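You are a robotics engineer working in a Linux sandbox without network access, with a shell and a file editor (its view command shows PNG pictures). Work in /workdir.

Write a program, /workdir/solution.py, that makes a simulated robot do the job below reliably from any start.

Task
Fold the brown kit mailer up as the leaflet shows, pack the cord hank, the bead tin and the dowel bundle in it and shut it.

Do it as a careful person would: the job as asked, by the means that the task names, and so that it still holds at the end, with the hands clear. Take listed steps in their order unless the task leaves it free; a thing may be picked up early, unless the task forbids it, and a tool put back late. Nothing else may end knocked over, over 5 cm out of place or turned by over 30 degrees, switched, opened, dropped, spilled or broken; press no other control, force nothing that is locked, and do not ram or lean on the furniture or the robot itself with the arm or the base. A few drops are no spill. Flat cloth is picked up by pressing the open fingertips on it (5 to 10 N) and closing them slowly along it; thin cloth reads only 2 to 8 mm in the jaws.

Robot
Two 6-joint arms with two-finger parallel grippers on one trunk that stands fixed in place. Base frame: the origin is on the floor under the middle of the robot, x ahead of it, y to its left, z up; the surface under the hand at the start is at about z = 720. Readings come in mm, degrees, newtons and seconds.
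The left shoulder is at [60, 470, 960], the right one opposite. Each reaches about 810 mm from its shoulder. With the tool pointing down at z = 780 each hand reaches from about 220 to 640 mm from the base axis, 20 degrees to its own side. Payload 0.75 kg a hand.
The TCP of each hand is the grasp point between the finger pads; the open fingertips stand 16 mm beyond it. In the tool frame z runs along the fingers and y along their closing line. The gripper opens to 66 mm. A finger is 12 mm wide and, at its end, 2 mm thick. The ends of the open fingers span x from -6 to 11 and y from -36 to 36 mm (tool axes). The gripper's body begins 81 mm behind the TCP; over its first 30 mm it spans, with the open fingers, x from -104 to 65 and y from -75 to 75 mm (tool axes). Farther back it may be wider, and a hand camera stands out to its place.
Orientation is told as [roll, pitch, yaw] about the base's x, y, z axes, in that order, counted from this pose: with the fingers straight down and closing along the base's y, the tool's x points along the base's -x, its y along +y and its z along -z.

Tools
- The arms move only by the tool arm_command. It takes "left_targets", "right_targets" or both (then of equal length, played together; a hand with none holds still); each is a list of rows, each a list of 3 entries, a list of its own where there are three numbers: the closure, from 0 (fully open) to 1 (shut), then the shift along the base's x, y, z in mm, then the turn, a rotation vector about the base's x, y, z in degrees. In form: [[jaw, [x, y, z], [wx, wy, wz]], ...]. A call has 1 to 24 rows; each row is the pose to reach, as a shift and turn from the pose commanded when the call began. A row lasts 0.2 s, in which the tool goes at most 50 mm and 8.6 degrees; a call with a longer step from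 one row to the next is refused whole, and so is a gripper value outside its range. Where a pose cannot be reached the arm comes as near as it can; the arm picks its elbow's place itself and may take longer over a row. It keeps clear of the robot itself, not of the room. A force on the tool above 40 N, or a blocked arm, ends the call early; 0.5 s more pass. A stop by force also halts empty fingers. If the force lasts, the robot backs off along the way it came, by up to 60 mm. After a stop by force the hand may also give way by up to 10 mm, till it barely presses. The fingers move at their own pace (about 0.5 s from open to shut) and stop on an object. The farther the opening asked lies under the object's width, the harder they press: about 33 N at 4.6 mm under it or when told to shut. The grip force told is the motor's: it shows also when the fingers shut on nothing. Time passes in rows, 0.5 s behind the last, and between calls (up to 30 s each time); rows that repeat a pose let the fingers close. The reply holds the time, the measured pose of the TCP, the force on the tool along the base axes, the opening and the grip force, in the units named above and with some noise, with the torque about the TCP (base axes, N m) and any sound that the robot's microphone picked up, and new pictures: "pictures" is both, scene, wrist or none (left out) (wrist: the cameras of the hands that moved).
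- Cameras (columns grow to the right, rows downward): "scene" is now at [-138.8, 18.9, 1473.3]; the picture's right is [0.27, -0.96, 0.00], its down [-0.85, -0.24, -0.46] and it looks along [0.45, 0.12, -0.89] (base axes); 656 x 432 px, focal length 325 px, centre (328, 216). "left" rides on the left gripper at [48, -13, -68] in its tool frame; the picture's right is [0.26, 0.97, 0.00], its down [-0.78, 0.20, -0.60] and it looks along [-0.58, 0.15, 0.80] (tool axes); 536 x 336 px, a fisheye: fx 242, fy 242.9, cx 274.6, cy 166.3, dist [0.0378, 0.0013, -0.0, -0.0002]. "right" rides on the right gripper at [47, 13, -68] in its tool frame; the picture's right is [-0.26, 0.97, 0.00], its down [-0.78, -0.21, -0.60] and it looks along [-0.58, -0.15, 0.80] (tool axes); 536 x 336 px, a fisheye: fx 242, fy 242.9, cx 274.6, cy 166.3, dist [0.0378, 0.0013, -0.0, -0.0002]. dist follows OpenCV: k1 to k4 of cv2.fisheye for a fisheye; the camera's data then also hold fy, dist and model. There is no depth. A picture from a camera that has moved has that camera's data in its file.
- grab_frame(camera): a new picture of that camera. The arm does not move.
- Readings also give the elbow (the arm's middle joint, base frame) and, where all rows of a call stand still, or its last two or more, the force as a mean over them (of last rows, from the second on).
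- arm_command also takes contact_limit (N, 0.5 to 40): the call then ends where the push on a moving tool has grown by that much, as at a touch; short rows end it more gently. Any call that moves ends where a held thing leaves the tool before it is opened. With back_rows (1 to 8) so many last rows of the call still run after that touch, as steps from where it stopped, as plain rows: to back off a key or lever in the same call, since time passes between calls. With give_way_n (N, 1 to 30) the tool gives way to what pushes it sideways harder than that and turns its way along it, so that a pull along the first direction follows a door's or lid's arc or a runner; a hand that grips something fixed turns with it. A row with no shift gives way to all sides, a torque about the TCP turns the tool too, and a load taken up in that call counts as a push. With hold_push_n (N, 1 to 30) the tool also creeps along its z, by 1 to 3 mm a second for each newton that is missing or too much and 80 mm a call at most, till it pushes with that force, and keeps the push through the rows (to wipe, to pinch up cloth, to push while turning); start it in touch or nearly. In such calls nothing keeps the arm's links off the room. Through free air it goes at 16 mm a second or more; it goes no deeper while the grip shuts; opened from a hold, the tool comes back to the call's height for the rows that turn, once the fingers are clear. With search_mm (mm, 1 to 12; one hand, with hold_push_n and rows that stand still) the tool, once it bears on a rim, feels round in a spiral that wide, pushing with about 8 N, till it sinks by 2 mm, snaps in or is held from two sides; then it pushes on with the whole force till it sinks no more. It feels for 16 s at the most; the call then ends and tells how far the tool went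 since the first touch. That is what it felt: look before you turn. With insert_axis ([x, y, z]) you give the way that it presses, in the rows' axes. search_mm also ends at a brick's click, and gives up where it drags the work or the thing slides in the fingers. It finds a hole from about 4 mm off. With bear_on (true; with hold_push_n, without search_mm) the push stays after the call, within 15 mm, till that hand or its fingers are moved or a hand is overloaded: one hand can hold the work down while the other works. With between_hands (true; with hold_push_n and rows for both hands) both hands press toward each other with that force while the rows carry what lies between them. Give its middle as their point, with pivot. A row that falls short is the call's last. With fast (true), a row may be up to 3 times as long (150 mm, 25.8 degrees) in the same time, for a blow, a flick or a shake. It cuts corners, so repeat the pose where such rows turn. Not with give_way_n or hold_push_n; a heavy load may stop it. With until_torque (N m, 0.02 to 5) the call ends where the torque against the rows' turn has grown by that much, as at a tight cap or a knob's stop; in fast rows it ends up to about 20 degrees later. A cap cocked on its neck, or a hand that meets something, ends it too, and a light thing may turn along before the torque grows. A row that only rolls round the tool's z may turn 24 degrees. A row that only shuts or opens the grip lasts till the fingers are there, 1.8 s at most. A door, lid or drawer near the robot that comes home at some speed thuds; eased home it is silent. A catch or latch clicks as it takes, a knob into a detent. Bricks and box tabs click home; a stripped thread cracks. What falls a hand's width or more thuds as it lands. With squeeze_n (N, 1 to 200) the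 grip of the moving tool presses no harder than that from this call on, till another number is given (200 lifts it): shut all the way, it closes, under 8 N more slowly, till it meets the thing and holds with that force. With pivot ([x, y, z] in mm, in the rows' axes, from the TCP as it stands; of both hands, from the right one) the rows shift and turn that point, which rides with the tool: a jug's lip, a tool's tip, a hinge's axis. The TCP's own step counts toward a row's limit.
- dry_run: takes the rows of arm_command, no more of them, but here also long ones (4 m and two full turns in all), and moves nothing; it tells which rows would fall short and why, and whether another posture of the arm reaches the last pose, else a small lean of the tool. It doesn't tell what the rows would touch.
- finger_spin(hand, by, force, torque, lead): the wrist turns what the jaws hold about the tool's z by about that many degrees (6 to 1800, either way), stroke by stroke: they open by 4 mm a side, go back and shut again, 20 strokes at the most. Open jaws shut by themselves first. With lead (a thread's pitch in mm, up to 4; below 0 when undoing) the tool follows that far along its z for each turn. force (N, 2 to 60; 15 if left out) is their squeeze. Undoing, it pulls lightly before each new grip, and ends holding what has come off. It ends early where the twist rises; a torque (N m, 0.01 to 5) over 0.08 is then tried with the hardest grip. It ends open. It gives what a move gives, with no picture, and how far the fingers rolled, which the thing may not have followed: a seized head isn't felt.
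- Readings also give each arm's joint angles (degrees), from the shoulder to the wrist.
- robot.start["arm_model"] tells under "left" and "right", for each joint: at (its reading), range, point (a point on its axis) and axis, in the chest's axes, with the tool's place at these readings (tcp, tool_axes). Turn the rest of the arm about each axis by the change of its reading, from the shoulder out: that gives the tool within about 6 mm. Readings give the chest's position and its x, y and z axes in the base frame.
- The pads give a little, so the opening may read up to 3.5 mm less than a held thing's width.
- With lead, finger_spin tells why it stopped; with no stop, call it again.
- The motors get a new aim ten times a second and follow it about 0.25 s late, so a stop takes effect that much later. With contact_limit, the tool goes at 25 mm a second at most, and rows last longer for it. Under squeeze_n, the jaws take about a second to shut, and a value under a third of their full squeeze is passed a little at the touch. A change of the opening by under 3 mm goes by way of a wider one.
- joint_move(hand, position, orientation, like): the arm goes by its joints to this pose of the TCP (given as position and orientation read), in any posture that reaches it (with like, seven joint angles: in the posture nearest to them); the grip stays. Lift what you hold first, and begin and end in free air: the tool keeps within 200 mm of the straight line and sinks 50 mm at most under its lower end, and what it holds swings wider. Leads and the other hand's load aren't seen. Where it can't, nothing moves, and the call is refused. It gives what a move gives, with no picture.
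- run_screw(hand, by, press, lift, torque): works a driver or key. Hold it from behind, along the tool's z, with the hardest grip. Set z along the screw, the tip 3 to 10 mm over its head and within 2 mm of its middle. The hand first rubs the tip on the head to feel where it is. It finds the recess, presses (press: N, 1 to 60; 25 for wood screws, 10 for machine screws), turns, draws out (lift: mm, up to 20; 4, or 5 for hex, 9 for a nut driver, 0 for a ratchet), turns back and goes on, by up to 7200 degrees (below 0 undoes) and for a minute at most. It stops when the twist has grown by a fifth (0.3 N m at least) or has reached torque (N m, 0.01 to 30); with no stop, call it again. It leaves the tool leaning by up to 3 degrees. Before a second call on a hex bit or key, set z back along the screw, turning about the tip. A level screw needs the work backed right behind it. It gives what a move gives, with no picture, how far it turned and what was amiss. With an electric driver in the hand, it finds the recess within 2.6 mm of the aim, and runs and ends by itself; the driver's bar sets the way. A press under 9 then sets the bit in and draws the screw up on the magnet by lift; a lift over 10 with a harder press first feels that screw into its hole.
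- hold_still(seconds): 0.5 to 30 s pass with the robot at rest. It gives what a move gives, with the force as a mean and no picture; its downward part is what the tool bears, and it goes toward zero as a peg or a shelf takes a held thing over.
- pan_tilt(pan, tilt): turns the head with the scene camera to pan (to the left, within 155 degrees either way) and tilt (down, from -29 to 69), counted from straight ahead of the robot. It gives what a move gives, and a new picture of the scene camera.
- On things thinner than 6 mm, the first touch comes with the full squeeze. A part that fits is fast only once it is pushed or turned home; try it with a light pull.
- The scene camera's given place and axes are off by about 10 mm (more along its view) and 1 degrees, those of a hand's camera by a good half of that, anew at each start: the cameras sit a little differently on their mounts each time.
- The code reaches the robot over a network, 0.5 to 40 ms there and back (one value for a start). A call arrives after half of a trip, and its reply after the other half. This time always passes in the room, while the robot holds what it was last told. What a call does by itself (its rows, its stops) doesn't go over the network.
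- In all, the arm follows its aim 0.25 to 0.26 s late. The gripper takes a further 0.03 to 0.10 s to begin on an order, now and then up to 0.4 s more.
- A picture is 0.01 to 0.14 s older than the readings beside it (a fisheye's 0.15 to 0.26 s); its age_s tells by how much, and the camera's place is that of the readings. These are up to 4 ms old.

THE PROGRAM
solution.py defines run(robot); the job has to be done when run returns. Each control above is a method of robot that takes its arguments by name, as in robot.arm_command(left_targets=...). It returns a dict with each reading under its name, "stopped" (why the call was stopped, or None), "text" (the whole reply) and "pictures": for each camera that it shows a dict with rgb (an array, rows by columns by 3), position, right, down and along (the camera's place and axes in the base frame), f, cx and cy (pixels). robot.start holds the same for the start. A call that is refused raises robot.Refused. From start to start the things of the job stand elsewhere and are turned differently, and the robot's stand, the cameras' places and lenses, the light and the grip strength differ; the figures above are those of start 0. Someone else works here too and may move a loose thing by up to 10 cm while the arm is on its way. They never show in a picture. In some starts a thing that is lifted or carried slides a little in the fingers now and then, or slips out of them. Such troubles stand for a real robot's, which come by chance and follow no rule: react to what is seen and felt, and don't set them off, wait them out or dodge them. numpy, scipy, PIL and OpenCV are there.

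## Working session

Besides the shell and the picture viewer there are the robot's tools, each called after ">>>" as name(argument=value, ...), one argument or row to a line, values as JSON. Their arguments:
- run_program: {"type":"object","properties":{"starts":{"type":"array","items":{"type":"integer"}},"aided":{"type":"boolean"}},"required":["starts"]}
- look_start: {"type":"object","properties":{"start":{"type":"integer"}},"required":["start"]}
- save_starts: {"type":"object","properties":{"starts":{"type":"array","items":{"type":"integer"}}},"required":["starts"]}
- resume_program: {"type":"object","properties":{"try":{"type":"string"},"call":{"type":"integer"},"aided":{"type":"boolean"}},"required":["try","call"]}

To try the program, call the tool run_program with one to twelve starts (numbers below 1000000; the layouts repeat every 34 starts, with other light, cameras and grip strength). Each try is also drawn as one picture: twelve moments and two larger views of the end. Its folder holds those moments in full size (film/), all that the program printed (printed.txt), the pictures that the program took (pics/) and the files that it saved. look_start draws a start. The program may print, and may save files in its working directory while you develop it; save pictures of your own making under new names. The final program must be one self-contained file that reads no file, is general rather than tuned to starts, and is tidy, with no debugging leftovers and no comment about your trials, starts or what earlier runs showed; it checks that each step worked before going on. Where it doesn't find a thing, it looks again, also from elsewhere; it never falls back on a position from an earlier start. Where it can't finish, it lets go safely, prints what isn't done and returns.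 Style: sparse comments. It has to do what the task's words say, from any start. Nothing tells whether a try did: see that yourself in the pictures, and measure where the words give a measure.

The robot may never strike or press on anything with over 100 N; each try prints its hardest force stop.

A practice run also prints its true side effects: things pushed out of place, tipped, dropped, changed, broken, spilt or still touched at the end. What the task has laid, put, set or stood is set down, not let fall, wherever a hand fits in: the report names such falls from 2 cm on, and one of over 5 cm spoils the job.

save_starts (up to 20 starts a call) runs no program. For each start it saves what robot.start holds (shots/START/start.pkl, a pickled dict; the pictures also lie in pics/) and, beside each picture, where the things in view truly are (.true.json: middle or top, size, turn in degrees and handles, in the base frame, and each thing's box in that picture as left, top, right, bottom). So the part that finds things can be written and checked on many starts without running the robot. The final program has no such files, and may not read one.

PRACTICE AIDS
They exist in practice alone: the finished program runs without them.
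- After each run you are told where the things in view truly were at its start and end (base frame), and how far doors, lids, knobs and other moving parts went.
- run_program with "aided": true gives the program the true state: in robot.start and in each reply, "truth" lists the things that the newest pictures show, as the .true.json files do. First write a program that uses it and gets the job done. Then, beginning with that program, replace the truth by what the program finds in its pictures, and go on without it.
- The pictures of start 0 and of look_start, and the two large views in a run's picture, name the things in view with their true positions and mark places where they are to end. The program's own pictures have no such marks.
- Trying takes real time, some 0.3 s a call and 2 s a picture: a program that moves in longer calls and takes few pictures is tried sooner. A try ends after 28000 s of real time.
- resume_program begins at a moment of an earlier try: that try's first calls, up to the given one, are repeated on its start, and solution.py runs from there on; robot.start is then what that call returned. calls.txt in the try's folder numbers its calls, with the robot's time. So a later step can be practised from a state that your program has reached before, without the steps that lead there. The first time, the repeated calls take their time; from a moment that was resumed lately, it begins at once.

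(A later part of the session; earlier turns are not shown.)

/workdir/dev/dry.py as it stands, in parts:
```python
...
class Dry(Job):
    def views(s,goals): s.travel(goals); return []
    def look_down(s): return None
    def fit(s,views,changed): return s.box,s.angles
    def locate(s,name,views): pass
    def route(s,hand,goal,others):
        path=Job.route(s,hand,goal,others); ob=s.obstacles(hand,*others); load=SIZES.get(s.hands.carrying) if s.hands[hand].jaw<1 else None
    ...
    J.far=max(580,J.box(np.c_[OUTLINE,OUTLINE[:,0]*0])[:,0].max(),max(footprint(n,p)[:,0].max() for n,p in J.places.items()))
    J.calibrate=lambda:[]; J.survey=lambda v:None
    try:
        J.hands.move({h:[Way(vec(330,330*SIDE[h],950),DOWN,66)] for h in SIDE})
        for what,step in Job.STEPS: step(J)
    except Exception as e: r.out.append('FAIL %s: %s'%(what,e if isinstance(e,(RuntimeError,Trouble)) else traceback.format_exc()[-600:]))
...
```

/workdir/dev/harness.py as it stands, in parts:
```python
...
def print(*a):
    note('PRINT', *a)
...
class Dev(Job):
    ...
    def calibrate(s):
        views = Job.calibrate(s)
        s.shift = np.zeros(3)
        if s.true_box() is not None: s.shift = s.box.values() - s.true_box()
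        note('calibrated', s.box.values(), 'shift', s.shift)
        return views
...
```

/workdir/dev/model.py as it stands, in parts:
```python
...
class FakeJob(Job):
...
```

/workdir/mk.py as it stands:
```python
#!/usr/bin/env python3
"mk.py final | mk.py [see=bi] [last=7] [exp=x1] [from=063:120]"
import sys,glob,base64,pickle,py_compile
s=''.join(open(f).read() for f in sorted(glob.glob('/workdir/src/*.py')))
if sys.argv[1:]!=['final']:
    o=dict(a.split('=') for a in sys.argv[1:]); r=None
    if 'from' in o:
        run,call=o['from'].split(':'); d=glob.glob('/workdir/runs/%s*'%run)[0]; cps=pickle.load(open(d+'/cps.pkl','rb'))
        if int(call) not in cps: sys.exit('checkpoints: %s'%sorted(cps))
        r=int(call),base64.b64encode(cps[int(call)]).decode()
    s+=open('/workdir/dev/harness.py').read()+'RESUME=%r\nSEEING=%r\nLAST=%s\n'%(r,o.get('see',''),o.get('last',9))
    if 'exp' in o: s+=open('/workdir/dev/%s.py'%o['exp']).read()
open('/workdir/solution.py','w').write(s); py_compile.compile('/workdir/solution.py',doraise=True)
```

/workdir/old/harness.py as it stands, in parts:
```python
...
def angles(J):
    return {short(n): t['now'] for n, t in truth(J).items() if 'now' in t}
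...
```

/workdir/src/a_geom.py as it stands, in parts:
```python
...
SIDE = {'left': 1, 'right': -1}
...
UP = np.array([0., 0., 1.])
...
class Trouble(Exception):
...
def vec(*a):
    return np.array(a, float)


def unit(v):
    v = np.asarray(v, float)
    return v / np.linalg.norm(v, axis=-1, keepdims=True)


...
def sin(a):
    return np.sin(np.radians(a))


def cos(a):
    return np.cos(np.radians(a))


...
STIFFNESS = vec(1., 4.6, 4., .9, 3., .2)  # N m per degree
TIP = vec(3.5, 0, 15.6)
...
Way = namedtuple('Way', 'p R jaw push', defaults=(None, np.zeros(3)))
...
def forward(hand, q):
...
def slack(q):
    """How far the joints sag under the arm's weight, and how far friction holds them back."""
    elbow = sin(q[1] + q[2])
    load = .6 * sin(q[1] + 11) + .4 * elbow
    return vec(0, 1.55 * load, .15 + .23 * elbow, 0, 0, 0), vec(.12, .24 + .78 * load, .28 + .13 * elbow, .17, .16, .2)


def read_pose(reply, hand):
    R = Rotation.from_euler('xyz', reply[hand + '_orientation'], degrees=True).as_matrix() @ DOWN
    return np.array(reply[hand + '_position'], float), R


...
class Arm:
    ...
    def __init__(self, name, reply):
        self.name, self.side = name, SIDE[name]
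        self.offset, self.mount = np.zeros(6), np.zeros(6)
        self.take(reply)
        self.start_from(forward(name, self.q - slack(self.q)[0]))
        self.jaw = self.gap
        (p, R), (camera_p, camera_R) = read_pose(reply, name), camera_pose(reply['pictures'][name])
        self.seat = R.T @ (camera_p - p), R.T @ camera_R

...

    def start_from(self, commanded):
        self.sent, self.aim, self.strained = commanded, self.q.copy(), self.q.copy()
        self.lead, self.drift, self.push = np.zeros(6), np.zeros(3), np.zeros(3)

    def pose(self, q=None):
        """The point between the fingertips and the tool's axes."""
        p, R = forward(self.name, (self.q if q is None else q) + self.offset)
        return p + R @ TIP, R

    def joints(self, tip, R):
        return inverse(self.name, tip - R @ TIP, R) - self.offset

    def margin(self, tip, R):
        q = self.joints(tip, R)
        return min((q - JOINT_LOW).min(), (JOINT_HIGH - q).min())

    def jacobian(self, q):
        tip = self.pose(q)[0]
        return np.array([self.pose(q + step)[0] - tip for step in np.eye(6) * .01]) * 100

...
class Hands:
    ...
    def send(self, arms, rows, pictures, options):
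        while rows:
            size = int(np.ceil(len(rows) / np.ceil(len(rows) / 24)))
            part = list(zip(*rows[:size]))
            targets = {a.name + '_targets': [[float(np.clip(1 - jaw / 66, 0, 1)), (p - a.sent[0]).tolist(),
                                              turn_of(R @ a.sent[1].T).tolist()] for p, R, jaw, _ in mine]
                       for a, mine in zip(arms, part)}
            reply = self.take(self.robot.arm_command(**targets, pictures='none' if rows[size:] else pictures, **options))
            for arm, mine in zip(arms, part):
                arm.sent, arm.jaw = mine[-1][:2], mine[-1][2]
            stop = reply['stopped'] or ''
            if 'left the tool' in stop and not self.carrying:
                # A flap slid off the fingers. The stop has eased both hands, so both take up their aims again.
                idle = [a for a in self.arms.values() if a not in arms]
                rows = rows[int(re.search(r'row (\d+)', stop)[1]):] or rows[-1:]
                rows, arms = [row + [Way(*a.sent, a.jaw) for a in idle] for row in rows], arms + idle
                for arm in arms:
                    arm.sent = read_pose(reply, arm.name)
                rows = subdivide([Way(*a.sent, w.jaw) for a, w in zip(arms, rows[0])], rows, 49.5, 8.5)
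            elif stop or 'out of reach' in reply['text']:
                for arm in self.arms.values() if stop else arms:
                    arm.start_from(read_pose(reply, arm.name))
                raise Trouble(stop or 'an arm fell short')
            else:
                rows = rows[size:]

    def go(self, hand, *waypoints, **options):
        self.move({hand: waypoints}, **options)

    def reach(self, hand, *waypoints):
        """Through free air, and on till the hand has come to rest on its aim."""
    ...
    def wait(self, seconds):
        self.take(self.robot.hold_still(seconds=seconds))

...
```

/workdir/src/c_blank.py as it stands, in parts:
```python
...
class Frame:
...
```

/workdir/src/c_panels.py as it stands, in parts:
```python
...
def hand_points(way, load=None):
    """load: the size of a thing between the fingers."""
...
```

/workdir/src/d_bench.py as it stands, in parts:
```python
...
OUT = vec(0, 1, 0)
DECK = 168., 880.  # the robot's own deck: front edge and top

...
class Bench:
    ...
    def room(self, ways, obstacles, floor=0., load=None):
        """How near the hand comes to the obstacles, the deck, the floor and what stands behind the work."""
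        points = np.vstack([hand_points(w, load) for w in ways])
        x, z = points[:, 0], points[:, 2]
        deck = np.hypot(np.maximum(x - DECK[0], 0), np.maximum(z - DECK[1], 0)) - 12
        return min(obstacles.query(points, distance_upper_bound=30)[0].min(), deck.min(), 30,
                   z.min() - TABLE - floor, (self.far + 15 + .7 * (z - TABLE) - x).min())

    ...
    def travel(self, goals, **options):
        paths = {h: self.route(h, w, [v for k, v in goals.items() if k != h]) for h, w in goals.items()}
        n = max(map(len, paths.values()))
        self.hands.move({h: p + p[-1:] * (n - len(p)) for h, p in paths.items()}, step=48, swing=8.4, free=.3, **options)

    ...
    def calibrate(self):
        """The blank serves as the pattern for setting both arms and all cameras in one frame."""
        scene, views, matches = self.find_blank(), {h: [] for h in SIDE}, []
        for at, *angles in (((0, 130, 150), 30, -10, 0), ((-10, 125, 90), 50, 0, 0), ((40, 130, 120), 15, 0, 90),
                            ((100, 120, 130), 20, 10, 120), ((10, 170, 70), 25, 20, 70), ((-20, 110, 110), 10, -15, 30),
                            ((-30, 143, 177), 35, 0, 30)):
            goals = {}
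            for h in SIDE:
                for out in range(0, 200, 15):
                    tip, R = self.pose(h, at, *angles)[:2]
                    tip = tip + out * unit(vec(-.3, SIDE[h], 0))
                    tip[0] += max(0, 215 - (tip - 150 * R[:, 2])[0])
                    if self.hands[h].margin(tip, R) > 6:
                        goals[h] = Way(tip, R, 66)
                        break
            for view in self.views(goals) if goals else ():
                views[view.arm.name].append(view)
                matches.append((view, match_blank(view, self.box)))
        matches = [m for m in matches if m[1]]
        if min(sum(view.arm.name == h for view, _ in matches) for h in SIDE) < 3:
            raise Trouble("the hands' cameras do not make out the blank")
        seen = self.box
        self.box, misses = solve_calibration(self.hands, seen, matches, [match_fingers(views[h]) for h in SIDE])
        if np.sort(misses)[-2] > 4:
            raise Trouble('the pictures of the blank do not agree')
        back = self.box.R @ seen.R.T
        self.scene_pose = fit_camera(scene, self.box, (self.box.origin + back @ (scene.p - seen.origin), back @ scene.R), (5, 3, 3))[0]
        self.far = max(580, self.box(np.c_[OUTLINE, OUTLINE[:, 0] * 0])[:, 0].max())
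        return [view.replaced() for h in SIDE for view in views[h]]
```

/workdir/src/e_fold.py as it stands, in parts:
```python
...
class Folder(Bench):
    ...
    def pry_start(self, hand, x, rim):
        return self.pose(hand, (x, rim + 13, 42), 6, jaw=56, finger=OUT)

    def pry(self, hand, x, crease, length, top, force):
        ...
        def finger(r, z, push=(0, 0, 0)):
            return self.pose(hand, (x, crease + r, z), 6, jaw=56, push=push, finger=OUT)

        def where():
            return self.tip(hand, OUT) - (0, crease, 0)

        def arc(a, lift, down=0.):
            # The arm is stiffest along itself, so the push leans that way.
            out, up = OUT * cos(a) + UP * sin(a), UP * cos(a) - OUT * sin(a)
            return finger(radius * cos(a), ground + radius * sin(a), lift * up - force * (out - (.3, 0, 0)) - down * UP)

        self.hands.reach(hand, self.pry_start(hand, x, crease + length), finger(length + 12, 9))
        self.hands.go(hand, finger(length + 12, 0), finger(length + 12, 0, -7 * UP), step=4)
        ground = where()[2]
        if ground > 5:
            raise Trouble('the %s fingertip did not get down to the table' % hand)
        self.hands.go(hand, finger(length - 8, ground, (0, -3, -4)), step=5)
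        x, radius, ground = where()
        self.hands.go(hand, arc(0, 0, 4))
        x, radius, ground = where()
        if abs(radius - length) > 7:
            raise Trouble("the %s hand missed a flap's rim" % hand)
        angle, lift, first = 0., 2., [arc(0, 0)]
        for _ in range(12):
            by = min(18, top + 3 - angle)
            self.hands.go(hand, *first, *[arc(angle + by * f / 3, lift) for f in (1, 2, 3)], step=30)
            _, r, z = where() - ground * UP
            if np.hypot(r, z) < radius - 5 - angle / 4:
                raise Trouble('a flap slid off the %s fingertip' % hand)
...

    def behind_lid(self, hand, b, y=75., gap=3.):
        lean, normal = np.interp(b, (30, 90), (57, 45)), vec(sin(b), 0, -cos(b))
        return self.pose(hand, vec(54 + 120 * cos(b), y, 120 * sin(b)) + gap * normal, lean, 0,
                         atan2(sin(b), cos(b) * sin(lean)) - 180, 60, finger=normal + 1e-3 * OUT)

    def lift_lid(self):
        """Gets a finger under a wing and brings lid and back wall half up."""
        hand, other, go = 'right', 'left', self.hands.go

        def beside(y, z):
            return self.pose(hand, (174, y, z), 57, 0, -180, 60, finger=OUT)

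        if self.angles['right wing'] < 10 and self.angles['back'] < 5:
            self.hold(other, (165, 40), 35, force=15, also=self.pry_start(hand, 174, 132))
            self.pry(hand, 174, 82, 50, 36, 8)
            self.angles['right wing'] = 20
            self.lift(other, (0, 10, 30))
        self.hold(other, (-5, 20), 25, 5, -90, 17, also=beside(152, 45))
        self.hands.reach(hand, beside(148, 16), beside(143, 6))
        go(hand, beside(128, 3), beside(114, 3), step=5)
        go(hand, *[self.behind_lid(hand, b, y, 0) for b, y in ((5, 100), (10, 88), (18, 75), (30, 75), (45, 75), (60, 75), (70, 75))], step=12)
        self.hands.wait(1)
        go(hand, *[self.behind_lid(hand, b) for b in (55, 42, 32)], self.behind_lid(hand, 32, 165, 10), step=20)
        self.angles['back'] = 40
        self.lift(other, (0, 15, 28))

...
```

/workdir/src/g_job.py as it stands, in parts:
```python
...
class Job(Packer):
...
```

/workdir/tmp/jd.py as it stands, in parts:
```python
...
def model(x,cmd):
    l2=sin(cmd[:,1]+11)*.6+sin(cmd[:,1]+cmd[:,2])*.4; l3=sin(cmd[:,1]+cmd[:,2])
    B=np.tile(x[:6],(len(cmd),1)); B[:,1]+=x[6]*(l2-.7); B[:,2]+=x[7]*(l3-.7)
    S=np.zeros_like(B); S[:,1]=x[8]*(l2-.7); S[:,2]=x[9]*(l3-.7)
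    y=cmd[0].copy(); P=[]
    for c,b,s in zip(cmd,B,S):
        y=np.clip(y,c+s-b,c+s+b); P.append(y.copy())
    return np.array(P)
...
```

```bash
cd /workdir; python3 dev/lg.py 066_start15 36 113 'rW|B|Lid|rFE' | cut -c1-150; python3 dev/lg.py 066_start30 0 10 x | cut -c1-200
```

```text
36 travel:685 L(77 259 44.1)e(77 94 -1)f(-10 5 2)g0 R(86 -113 46.0)e(1 -1 1)f(-1 -2 2)g0 box 263 -130 721 -18/0
37 travel:685 L(0 164 44.9)e(0 -1 -0)f(-8 7 1)g0 R(86 -113 45.8)e(1 -1 1)f(-2 -2 3)g0 box 263 -130 721 -18/0
38 drag:785 L(0 164 10.7)e(0 -1 1)f(-2 2 4)g0 R(85 -114 11.2)e(-0 -2 1)f(-0 -0 4)g0 box 263 -130 721 -18/0
39 drag:786 L(-0 164 2.4)e(-0 -1 -1)f(7 -6 12)g0 R(84 -113 2.6)e(-1 -1 -0)f(-0 -2 13)g0 box 263 -130 722 -18/0
40 drag:792 L(-2 161 2.1)e(-2 -3 -1)f(3 -6 -1)g0 R(87 -121 2.1)e(4 -7 -1)f(-9 -12 16)g0 box 303 -28 722 1/0
41 drag:792 L(-3 161 2.1)e(-3 -4 -1)f(5 -9 -2)g0 R(90 -121 2.4)e(6 -8 -1)f(-5 -9 13)g0 box 303 -25 722 1/0
42 drag:802 L(0 167 30.7)e(1 -1 -1)f(4 -4 -6)g0 R(86 -116 30.8)e(2 1 -2)f(5 5 -8)g0 box 303 -25 722 1/0
43 travel:685 L(-76 143 174.9)e(-1 -0 -2)f(6 -6 -1)g66 R(-75 -140 174.9)e(0 3 -2)f(7 6 -1)g66 box 303 -25 722 1/0
44 look_down:714 box 303 -25 722 1/0
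45 travel:685 L(164 42 30.4)e(-1 2 -2)f(-9 7 3)g0 R(174 -117 44.8)e(-0 0 -0)f(-9 -8 3)g56 box 303 -25 722 1/0
46 hold:692 L(165 41 9.2)e(0 1 -1)f(-8 7 5)g0 box 303 -25 722 1/0
47 hold:693 L(165 41 1.4)e(0 1 -2)f(8 -7 18)g0 box 303 -25 722 1/0
48 pry:829 R(176 -115 11.8)e(2 1 -0)f(-8 -6 4)g56 box 303 -25 722 1/0
49 pry:830 R(175 -116 2.0)e(1 0 -1)f(6 4 10)g56 box 303 -24 722 1/0
50 pry:834 R(176 -107 2.0)e(2 -11 -0)f(-13 -16 10)g57 box 303 -24 722 1/0
51 pry:836 R(175 -107 2.3)e(0 0 -0)f(14 3 -4)g57 box 303 -24 722 1/0
52 pry:843 R(176 -104 19.2)e(1 0 0)f(0 -7 -6)g57 box 303 -25 722 1/0 rW=20
53 pry:843 R(176 -94 36.7)e(0 2 3)f(1 -7 -3)g57 box 303 -25 722 1/0 rW=44
54 pry:850 R(177 -112 42.0)e(1 -1 0)f(14 9 -5)g56 box 303 -25 722 1/0 rW=17
55 raise_walls:1320 L(165 49 33.7)e(0 -1 1)f(10 -8 -6)g0 box 303 -25 722 1/0 rW=17
56 travel:685 L(95 39 54.5)e(100 19 22)f(9 -8 -5)g0 R(140 -110 67.1)e(-34 26 -3)f(12 5 -6)g60 box 303 -25 722 1/0 rW=17
57 travel:685 L(-7 19 31.3)e(-2 -1 -1)f(6 -9 -6)g0 R(172 -136 67.9)e(-2 -0 -2)f(10 3 -8)g60 box 303 -25 722 1/0 rW=17
58 hold:692 L(-7 19 9.8)e(-2 -1 -0)f(-4 7 5)g0 box 303 -25 722 1/0 rW=17
59 hold:693 L(-7 18 5.2)e(-2 -2 2)f(-0 0 27)g0 box 303 -25 721 1/0 rW=17
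60 raise_walls:1320 R(174 -126 33.1)e(0 0 2)f(-8 -3 6)g60 box 303 -25 721 1/0 rW=17
61 raise_walls:1320 R(175 -98 27.8)e(1 -0 -0)f(-8 -4 6)g60 box 303 -25 721 1/0 rW=17
62 raise_walls:1320 R(74 -77 117.3)e(8 -7 -1)f(9 2 -6)g60 box 303 -25 721 1/0 B=62 Lid=8 rW=19
63 raise_walls:1320 L(-7 18 5.2)e(-2 -2 2)f(-1 2 29)g0 R(74 -77 117.4)e(8 -7 -1)f(10 2 -6)g60 box 303 -25 721 1/0 B=62 Lid=8 rW=19
64 raise_walls:1320 R(145 -152 74.0)e(2 -0 -1)f(9 3 -8)g60 box 303 -25 721 1/0 B=27 rW=19
65 raise_walls:1320 L(-5 34 30.1)e(0 -1 -1)f(3 -7 -7)g0 box 303 -25 722 1/0 B=27 Lid=1 rW=19
66 travel:685 L(-38 90 124.0)e(37 -53 -53)f(4 -7 -6)g66 R(25 -136 153.4)e(100 7 -24)f(8 3 -5)g66 box 303 -25 722 1/0 rW=19
67 travel:685 L(-74 143 177.5)e(1 -0 0)f(5 -8 -4)g66 R(-75 -144 175.7)e(-0 -1 -1)f(7 4 -2)g66 box 303 -25 722 1/0
68 look_down:714 box 303 -25 722 1/0
69 travel:685 L(2 165 46.0)e(2 -0 1)f(-4 5 2)g0 R(-1 -166 45.1)e(-1 -1 0)f(-5 -6 2)g0 box 303 -25 722 1/0
70 drag:785 L(2 164 13.3)e(2 -1 3)f(-1 2 3)g0 R(-0 -167 11.1)e(-0 -2 1)f(-5 -5 4)g0 box 303 -25 722 1/0
71 drag:786 L(2 165 1.8)e(2 -0 -1)f(4 -5 14)g0 R(1 -165 2.5)e(1 -0 -1)f(2 1 15)g0 box 303 -25 722 1/0
72 drag:792 L(-5 166 1.2)e(-7 1 -2)f(-13 10 16)g0 R(-4 -165 1.8)e(-5 -0 -1)f(-14 -10 20)g0 box 392 -15 722 0/0
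73 drag:792 L(-5 166 1.3)e(-7 1 -2)f(-13 9 16)g0 R(-4 -165 2.2)e(-5 0 -1)f(-13 -8 16)g0 box 397 -15 722 0/0
74 drag:802 L(2 165 30.0)e(0 -0 -1)f(9 -7 -7)g0 R(0 -165 30.4)e(-1 1 -2)f(3 4 -6)g0 box 397 -15 722 0/0
75 travel:685 L(-76 143 174.3)e(-1 -0 -3)f(7 -7 -1)g66 R(-74 -142 175.4)e(1 1 -2)f(8 5 -3)g66 box 397 -15 722 0/0
76 look_down:714 box 397 -15 722 0/0
77 travel:685 L(-39 138 111.0)e(-34 -17 79)f(-6 4 2)g0 R(68 -128 119.4)e(-87 33 61)f(-9 -3 3)g60 box 397 -15 722 0/0 rW=19
78 travel:685 L(-5 155 31.6)e(-0 -0 -0)f(-5 3 4)g0 R(154 -159 57.6)e(-0 2 -0)f(-10 -2 5)g60 box 397 -15 722 0/0 rW=19
79 hold:692 L(-5 157 9.3)e(-0 2 -1)f(-5 4 4)g0 box 397 -15 722 0/0 rW=19
80 hold:693 L(-6 157 1.4)e(-1 2 -2)f(0 -1 23)g0 box 397 -15 722 0/0 rW=19
81 raise_back:890 R(152 -58 57.1)e(-3 3 -1)f(-12 -6 5)g60 box 397 -15 722 0/0 B=24 rW=19
82 raise_back:891 R(38 -78 119.1)e(109 15 86)f(12 5 -5)g60 box 396 -14 725 0/2 B=79 Lid=6 rW=19
83 raise_back:891 R(-62 -95 38.0)e(9 -2 4)f(4 -0 6)g60 box 396 -15 722 0/0 rW=19
84 raise_back:892 L(-6 157 1.3)e(-1 2 -2)f(-1 1 26)g0 R(-65 -95 35.6)e(6 -2 2)f(2 0 5)g61 box 396 -15 722 0/0 rW=19
85 raise_back:893 R(53 -74 118.8)e(2 -1 -1)f(-10 -4 2)g60 box 396 -15 722 0/0 B=84 Lid=11 rW=19
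86 raise_back:895 R(53 -169 118.8)e(3 -1 -1)f(10 3 -6)g60 box 396 -15 722 0/0 rW=19
87 raise_back:896 L(-5 175 32.1)e(0 -0 -1)f(6 -4 -8)g0 box 396 -15 722 0/0 rW=19
88 travel:685 L(-31 166 118.8)e(44 23 -58)f(7 -4 -5)g66 R(-36 -151 173.3)e(39 -8 -4)f(9 4 -3)g66 box 396 -15 722 0/0 rW=19
89 travel:685 L(-75 143 176.4)e(-0 0 -1)f(7 -5 -4)g66 R(-75 -144 176.1)e(0 -1 -1)f(8 5 -2)g66 box 396 -15 722 0/0 rW=19
90 look_down:714 box 396 -15 722 0/0 rW=19
91 travel:685 L(-45 76 134.0)e(-23 56 102)f(-4 5 3)g0 R(-75 -123 44.8)e(2 1 -0)f(-4 -6 3)g56 box 396 -15 722 0/0 Lid=11 rW=19
92 travel:685 L(-23 21 30.9)e(-1 1 -1)f(-4 5 4)g0 R(-74 -123 45.0)e(3 1 0)f(-4 -6 2)g56 box 396 -15 722 0/0 B=84 Lid=11 rW=19
93 hold:692 L(-23 21 9.0)e(-1 1 -1)f(-3 5 4)g0 box 396 -15 722 0/0 B=84 Lid=11
94 hold:693 L(-22 20 2.7)e(0 -0 -0)f(-0 -1 20)g0 box 396 -15 721 0/0 B=83 rW=19
95 pry:829 R(-74 -121 14.1)e(3 2 2)f(-1 -0 3)g56 box 396 -15 721 0/0 B=82
96 pry:829 R(-78 -125 10.7)e(-1 -2 -1)f(4 4 -1)g56 box 396 -15 721 0/0 B=82
97 pry:830 R(-80 -125 2.7)e(-3 -2 -0)f(-5 -6 16)g56 box 396 -15 721 0/0 B=82 Lid=11
98 pry:834 R(-78 -123 1.9)e(-1 -20 -1)f(-14 -27 26)g59 box 396 -15 721 0/0 B=80
99 pry:836 R(-78 -123 2.2)e(2 0 -1)f(0 -0 -1)g59 box 396 -15 721 0/0 B=80 stopped in row 1 (right hand): the force on the tool passed its limit at 40 
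100 withdraw:706 L(-22 48 73.0)e(5 -5 9)f(6 -6 -7)g0 box 396 -15 721 0/0 B=80 Lid=10
101 withdraw:706 R(-72 -122 77.5)e(4 5 5)f(0 0 -6)g66 box 396 -15 721 0/0 B=80 Lid=10 rW=18
102 travel:685 L(-44 77 134.3)e(31 -66 -43)f(8 -8 -5)g66 R(-72 -139 182.3)e(3 4 5)f(8 6 -3)g66 box 396 -15 721 0/0 B=80 Lid=10 rW=18
103 travel:685 L(-72 140 185.5)e(3 -3 8)f(8 -6 -4)g66 R(-72 -140 182.5)e(3 3 5)f(6 4 -2)g66 box 396 -15 721 0/0 rW=18
104 look_down:714 box 396 -15 721 0/0 rW=18
105 travel:685 L(-34 52 113.6)e(-12 32 82)f(-5 6 4)g0 R(-74 -121 49.4)e(3 3 4)f(-4 -5 3)g56 box 396 -15 721 0/0 Lid=10 rW=18
106 travel:685 L(-19 18 40.1)e(3 -2 8)f(-4 6 5)g0 R(-73 -120 49.3)e(4 4 4)f(-3 -4 3)g56 box 396 -15 721 0/0 B=80 Lid=10
107 hold:692 L(-20 17 16.6)e(2 -3 7)f(-4 6 5)g0 box 396 -15 721 0/0 B=80 Lid=10
108 hold:693 L(-22 20 3.1)e(0 -0 0)f(6 -5 15)g0 box 396 -15 721 0/0 B=80
109 pry:829 R(-73 -119 16.7)e(4 4 5)f(-2 -1 3)g56 box 396 -15 721 0/0 B=80
110 pry:829 R(-78 -124 11.6)e(-1 -1 -0)f(2 1 2)g56 box 396 -15 721 0/0 B=80
111 pry:830 R(-80 -126 3.1)e(-3 -3 0)f(1 -0 16)g56 box 396 -15 721 0/0 B=80
112 pry:834 R(-78 -125 2.1)e(-1 -22 -1)f(2 0 5)g56 box 396 -15 721 0/0 B=80 stopped in row 4 (right hand): the force on the tool passed its limit at 4
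113 withdraw:706 L(-23 50 72.8)e(4 -5 9)f(6 -7 -7)g0 box 397 -15 721 0/0 B=80 Lid=10
1 find_blank:728 box 300 156 721 -33/0
2 find_blank:730 box 300 156 721 -33/0
3 travel:685 L(-1 129 149.1)e(-1 -1 -1)f(-8 -3 -0)g66 R(2 -132 147.4)e(2 -2 -3)f(2 -9 2)g66 box 300 156 721 -33/0
4 travel:685 L(-9 126 89.2)e(1 1 -1)f(1 0 3)g66 R(67 -117 120.2)e(37 -18 30)f(-0 2 4)g66 box 300 156 721 -33/0
5 travel:685 L(-10 126 88.5)e(-0 1 -1)f(0 1 2)g66 R(69 -92 115.4)e(39 7 25)f(-1 1 4)g66 box 300 156 721 -33/0
6 travel:685 L(-10 126 88.4)e(-0 1 -2)f(1 -0 3)g66 R(65 -91 113.2)e(35 8 23)f(-1 -0 4)g66 box 300 156 721 -33/0 right hand out of reach, approached as far as the arm can: row 3 (row 3: the arm would m
```

```bash
cd /workdir; cat > tmp/t1.py <<'E'
exec(open('dev/model.py').read())
L=pickle.load(open('runs/066_start30/log.pkl','rb'))
for e in L[2:]:
    q=e['joints']['right']['q']; p,R=forward('right',q); w=Way(p+R@TIP,R,66); P=hand_points(w)
    x,z=P[:,0],P[:,2]
    print(e['n'],q,'tip',w.p,'wrist',p-200*R[:,2],'deck',np.hypot(np.maximum(x-168,0),np.maximum(z-880,0)).min(),P[x.argmin()], 'aim',e['joints']['right']['aim'])
J=FakeJob(Frame(402,0,0))
for box,at in ((Frame(305,0,0),(174,132,0)),(Frame(402,0,0),(-77,139,0)),(Frame(402,0,0),(0,213,0))):
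  J.box=box
  for lean,pitch in ((6,0),(6,15),(6,-15),(0,0)):
    w=J.pose('right',at,lean,pitch,jaw=56,finger=OUT); a=J.hands['right']; q=a.joints(w.p,w.R); Jm=a.jacobian(q)
    C=Jm.T@np.diag(np.degrees(1/1000/STIFFNESS))@Jm; print(at,lean,pitch,q,'K',np.linalg.inv(C).round(2).tolist())
E
python3 tmp/t1.py
```

```text
3 [68.9 23.5 98.6  9.6 27.4 91.5] tip [235.5  40.2 867.4] wrist [ 214.4  -70.1 1051.5] deck 21.527649231270235 [154.3  -8.9 957. ] aim [69.3 23.5 98.3  8.1 27.2 93.4]
4 [ 69.9  27.1 100.9 -40.4  23.4  15.2] tip [298.6  17.1 840.2] wrist [ 206.4  -69.3 1014.9] deck 20.007436513939595 [ 156.5  -46.8 1043.6] aim [  71.1   32.8  107.7 -131.1   14.4 -128.8]
5 [ 70.5  30.3 104.3 -88.   18.3 -57.4] tip [313.8  37.  835.4] wrist [199.5 -77.1 978.2] deck 0.0 [138.  -75.2 984.2] aim [  71.1   32.8  107.7 -131.1   14.4 -128.8]
6 [ 70.5  30.7 104.5 -92.2  17.6 -66.9] tip [311.3  39.9 833.2] wrist [199.1 -78.  974.6] deck 0.0 [137.9 -86.5 973.3] aim [  71.1   32.8  107.7 -131.1   14.4 -128.8]
(174, 132, 0) 6 0 [39.1 55.4 63.2  5.5 57.7 36.3] K [[1.33, 1.02, -1.05], [1.02, 1.06, -0.92], [-1.05, -0.92, 1.54]]
(174, 132, 0) 6 15 [43.2 48.6 78.9 -9.7 37.9 50.9] K [[1.47, 1.12, -1.25], [1.12, 1.14, -1.08], [-1.25, -1.08, 1.77]]
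(174, 132, 0) 6 -15 [35.7 68.6 37.7 13.6 82.8 32.2] K [[1.38, 1.08, -0.93], [1.08, 1.11, -0.83], [-0.93, -0.83, 1.34]]
(174, 132, 0) 0 0 [40.9 58.8 56.5  0.  64.7 40.9] K [[1.32, 1.01, -1.01], [1.01, 1.05, -0.88], [-1.01, -0.88, 1.49]]
(-77, 139, 0) 6 0 [ 51.4  37.6 100.7   6.2  37.2  46.6] K [[0.75, 0.67, -0.86], [0.67, 1.18, -1.17], [-0.86, -1.17, 2.3]]
(-77, 139, 0) 6 15 [ 57.8  34.7 108.8 -22.9  25.1  78.4] K [[0.89, 0.79, -1.04], [0.79, 1.29, -1.36], [-1.04, -1.36, 2.56]]
(-77, 139, 0) 6 -15 [46.1 43.6 90.  18.4 54.2 33.5] K [[0.67, 0.59, -0.68], [0.59, 1.08, -0.97], [-0.68, -0.97, 1.99]]
(-77, 139, 0) 0 0 [53.2 40.1 95.7  0.  44.2 53.2] K [[0.72, 0.63, -0.79], [0.63, 1.11, -1.07], [-0.79, -1.07, 2.18]]
(0, 213, 0) 6 0 [37.2 38.  99.7  7.6 38.9 31.4] K [[1.07, 0.68, -1.08], [0.68, 0.84, -0.92], [-1.08, -0.92, 2.28]]
(0, 213, 0) 6 15 [ 42.2  33.9 110.6 -16.   21.1  57.3] K [[1.29, 0.81, -1.38], [0.81, 0.93, -1.12], [-1.38, -1.12, 2.64]]
(0, 213, 0) 6 -15 [33.3 45.3 86.3 15.3 58.8 23.3] K [[0.96, 0.61, -0.85], [0.61, 0.76, -0.74], [-0.85, -0.74, 1.92]]
(0, 213, 0) 0 0 [39.5 40.1 95.8  0.  44.1 39.5] K [[1.03, 0.65, -1.02], [0.65, 0.8, -0.85], [-1.02, -0.85, 2.19]]
```

```bash
cd /workdir; grep -h -o -E "B=[0-9]+ .{0,60}Lid=[-0-9]+" runs/0[3-6]*/out.txt | sed -E 's/B=([0-9]+).*Lid=([-0-9]+)/\1 \2/' | sort | uniq -c | sort -k1 -n -r | head -20; grep -n "def raise_back" -A32 old/lib1.py | head -60
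```

```text
     29 80 1
     18 79 1
      8 81 1
      4 88 -4
      3 91 91
      3 91 67
      3 91 54
      3 91 1
      3 88 -1
      3 84 1
      3 84 -1
      3 82 1
      2 91 88
      2 91 78
      2 88 -2
      2 87 -2
      2 84 3
      1 91 86
      1 91 85
      1 91 84
```

```bash
cd /workdir; cat > tmp/ed.py <<'E'
def sub(f,a,b,n=1):
    f='/workdir/'+(f if '/' in f else 'src/'+[x for x in __import__('os').listdir('/workdir/src') if x.startswith(f)][0])
    s=open(f).read(); assert s.count(a)==n,(f,a,s.count(a)); open(f,'w').write(s.replace(a,b))
def between(f,a,b,new):
    f='/workdir/'+(f if '/' in f else 'src/'+[x for x in __import__('os').listdir('/workdir/src') if x.startswith(f)][0])
    s=open(f).read(); i=s.index(a); j=s.index(b,i) if b else len(s); open(f,'w').write(s[:i]+new+s[j:])
E
python3 - <<'E'
exec(open('/workdir/tmp/ed.py').read())
sub('a',"""        self.start_from(forward(name, self.q - slack(self.q)[0]))
""","""        self.start_afresh()
""")
sub('a',"""    def start_from(self, commanded):
        self.sent, self.aim, self.strained = commanded, self.q.copy(), self.q.copy()
""","""    def at_ease(self):
        \"\"\"The command that holds the arm where it is.\"\"\"
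        return forward(self.name, self.q - slack(self.q)[0])

    def start_afresh(self):
        self.sent, self.aim, self.strained = self.at_ease(), self.q.copy(), self.q.copy()
""")
sub('a',"arm.start_from(read_pose(reply, arm.name))","arm.start_afresh()")
sub('a',"""                    arm.sent = read_pose(reply, arm.name)
""","""                    arm.sent = arm.at_ease()
""")
sub('e',"return self.pose(hand, (x, rim + 13, 42), 6, jaw=56, finger=OUT)","return self.pose(hand, (x, rim + 10, 42), 6, jaw=56, finger=OUT)")
between('e',"        self.hands.reach(hand, self.pry_start(hand, x, crease + length), finger(length + 12, 9))","        if abs(radius - length) > 7","""        self.hands.reach(hand, self.pry_start(hand, x, crease + length), finger(length + 10, 9))
        self.hands.go(hand, finger(length + 10, 0), finger(length + 10, 0, -5 * UP), step=4)
        radius, ground = length - 1, where()[2]
        if ground > 5:
            raise Trouble('the %s fingertip did not get down to the table' % hand)
        for _ in range(2):
            self.hands.go(hand, arc(0, 0, 3.5), step=3)
            x, radius, ground = where()
""")
sub('e',"""    def behind_lid(self, hand, b, y=75., gap=3.):""","""    def behind_lid(self, hand, b, y=75., gap=3., radius=102.):""")
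sub('e',"vec(54 + 120 * cos(b), y, 120 * sin(b))","vec(54 + radius * cos(b), y, radius * sin(b))")
between('e',"        go(hand, *[self.behind_lid(hand, b, y, 0)","        self.angles['back'] = 40","""        go(hand, *[self.behind_lid(hand, b, np.interp(b, (2, 18), (110, 75)), 0, np.interp(b, (10, 45), (120, 105)))
                   for b in (5, 10, 18, 30, 45, 60, 70, 80)], step=12)
        self.hands.wait(2)
        go(hand, *[self.behind_lid(hand, b) for b in (60, 45, 35)], self.behind_lid(hand, 35, 165, 10), step=20)
""")
sub('d',"DECK = 168., 880.  # the robot's own deck: front edge and top","DECK, TRUNK = (168., 880.), 132.  # the robot itself: front edge and top of its deck, front of its trunk")
sub('d',"deck = np.hypot(np.maximum(x - DECK[0], 0), np.maximum(z - DECK[1], 0)) - 12","robot = np.minimum(np.hypot(np.maximum(x - DECK[0], 0), np.maximum(z - DECK[1], 0)), x - TRUNK) - 8")
sub('d',"deck.min(), 30,","robot.min(), 30,")
sub('d',"the obstacles, the deck, the floor","the obstacles, the robot, the floor")
between('d',"            goals = {}\n","                views[view.arm.name].append(view)","""            goals = {}
            for h in SIDE:
                for out in range(0, 200, 15):
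                    tip, R = self.pose(h, at, *angles)[:2]
                    way = Way(tip + out * unit(vec(-.3, SIDE[h], 0)), R, 66)
                    way.p[0] += max(0, DECK[0] + 15 - hand_points(way)[:, 0].min())
                    if self.hands[h].margin(way.p, R) > 6:
                        goals[h] = way
                        break
            try:
                seen = self.views(goals) if goals else ()
            except Trouble:
                continue
            for view in seen:
""")
E
cat > tmp/t2.py <<'E'
src=open('/workdir/dev/dry.py').read()
src=src.replace("J.calibrate=lambda:[]; J.survey=lambda v:None","J.find_blank=lambda:None; J.survey=lambda v:None").replace("for what,step in Job.STEPS: step(J)","""what='cal'
        try: J.calibrate()
        except Trouble as t: r.out.append(str(t)[:12])""").replace("def views(s,goals): s.travel(goals); return []","""def views(s,goals):
        s.robot.out.append(''.join(h[0] for h in goals)+str(s.robot.n))
        try: s.travel(goals)
        except Trouble as t: s.robot.out.append('TROUBLE')
        return []""")
exec(src)
E
python3 tmp/t2.py | sed -E 's/ lr[0-9]+;//g' | cut -c1-200
```

```text
0 9 calls 25 s cpu 1: the hands' c
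1 9 calls 26 s cpu 1: the hands' c
2 8 calls 21 s cpu 1: r5; the hands' c
3 9 calls 26 s cpu 1: the hands' c
4 8 calls 23 s cpu 1: the hands' c
5 8 calls 24 s cpu 1: the hands' c
6 10 calls 27 s cpu 1: the hands' c
7 9 calls 23 s cpu 1: r6; the hands' c
8 9 calls 25 s cpu 1: the hands' c
9 8 calls 23 s cpu 1: the hands' c
10 10 calls 25 s cpu 1: l6; the hands' c
11 9 calls 26 s cpu 1: the hands' c
12 8 calls 21 s cpu 1: l5; the hands' c
13 9 calls 26 s cpu 1: the hands' c
14 8 calls 23 s cpu 1: the hands' c
15 9 calls 29 s cpu 1: the hands' c
16 9 calls 28 s cpu 1: the hands' c
17 9 calls 25 s cpu 1: the hands' c
18 9 calls 25 s cpu 1: route calibrate left 7 (30 9); route calibrate left 7 (9 30); the hands' c
19 9 calls 26 s cpu 1: the hands' c
20 9 calls 26 s cpu 1: r6; the hands' c
21 8 calls 24 s cpu 1: the hands' c
22 10 calls 28 s cpu 1: l6; the hands' c
23 9 calls 26 s cpu 1: route calibrate right 5 (30 7); route calibrate right 5 (7 30); the hands' c
24 8 calls 23 s cpu 1: the hands' c
25 9 calls 27 s cpu 1: route calibrate left 4 (21 30); the hands' c
26 9 calls 26 s cpu 1: the hands' c
27 8 calls 23 s cpu 1: l5; the hands' c
28 9 calls 28 s cpu 1: the hands' c
29 9 calls 26 s cpu 1: the hands' c
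30 11 calls 37 s cpu 1: the hands' c
31 8 calls 24 s cpu 1: the hands' c
32 9 calls 26 s cpu 1: the hands' c
33 9 calls 28 s cpu 1: l6; the hands' c
```

```bash
cd /workdir; ./mk.py
```

```text
(no output)
```

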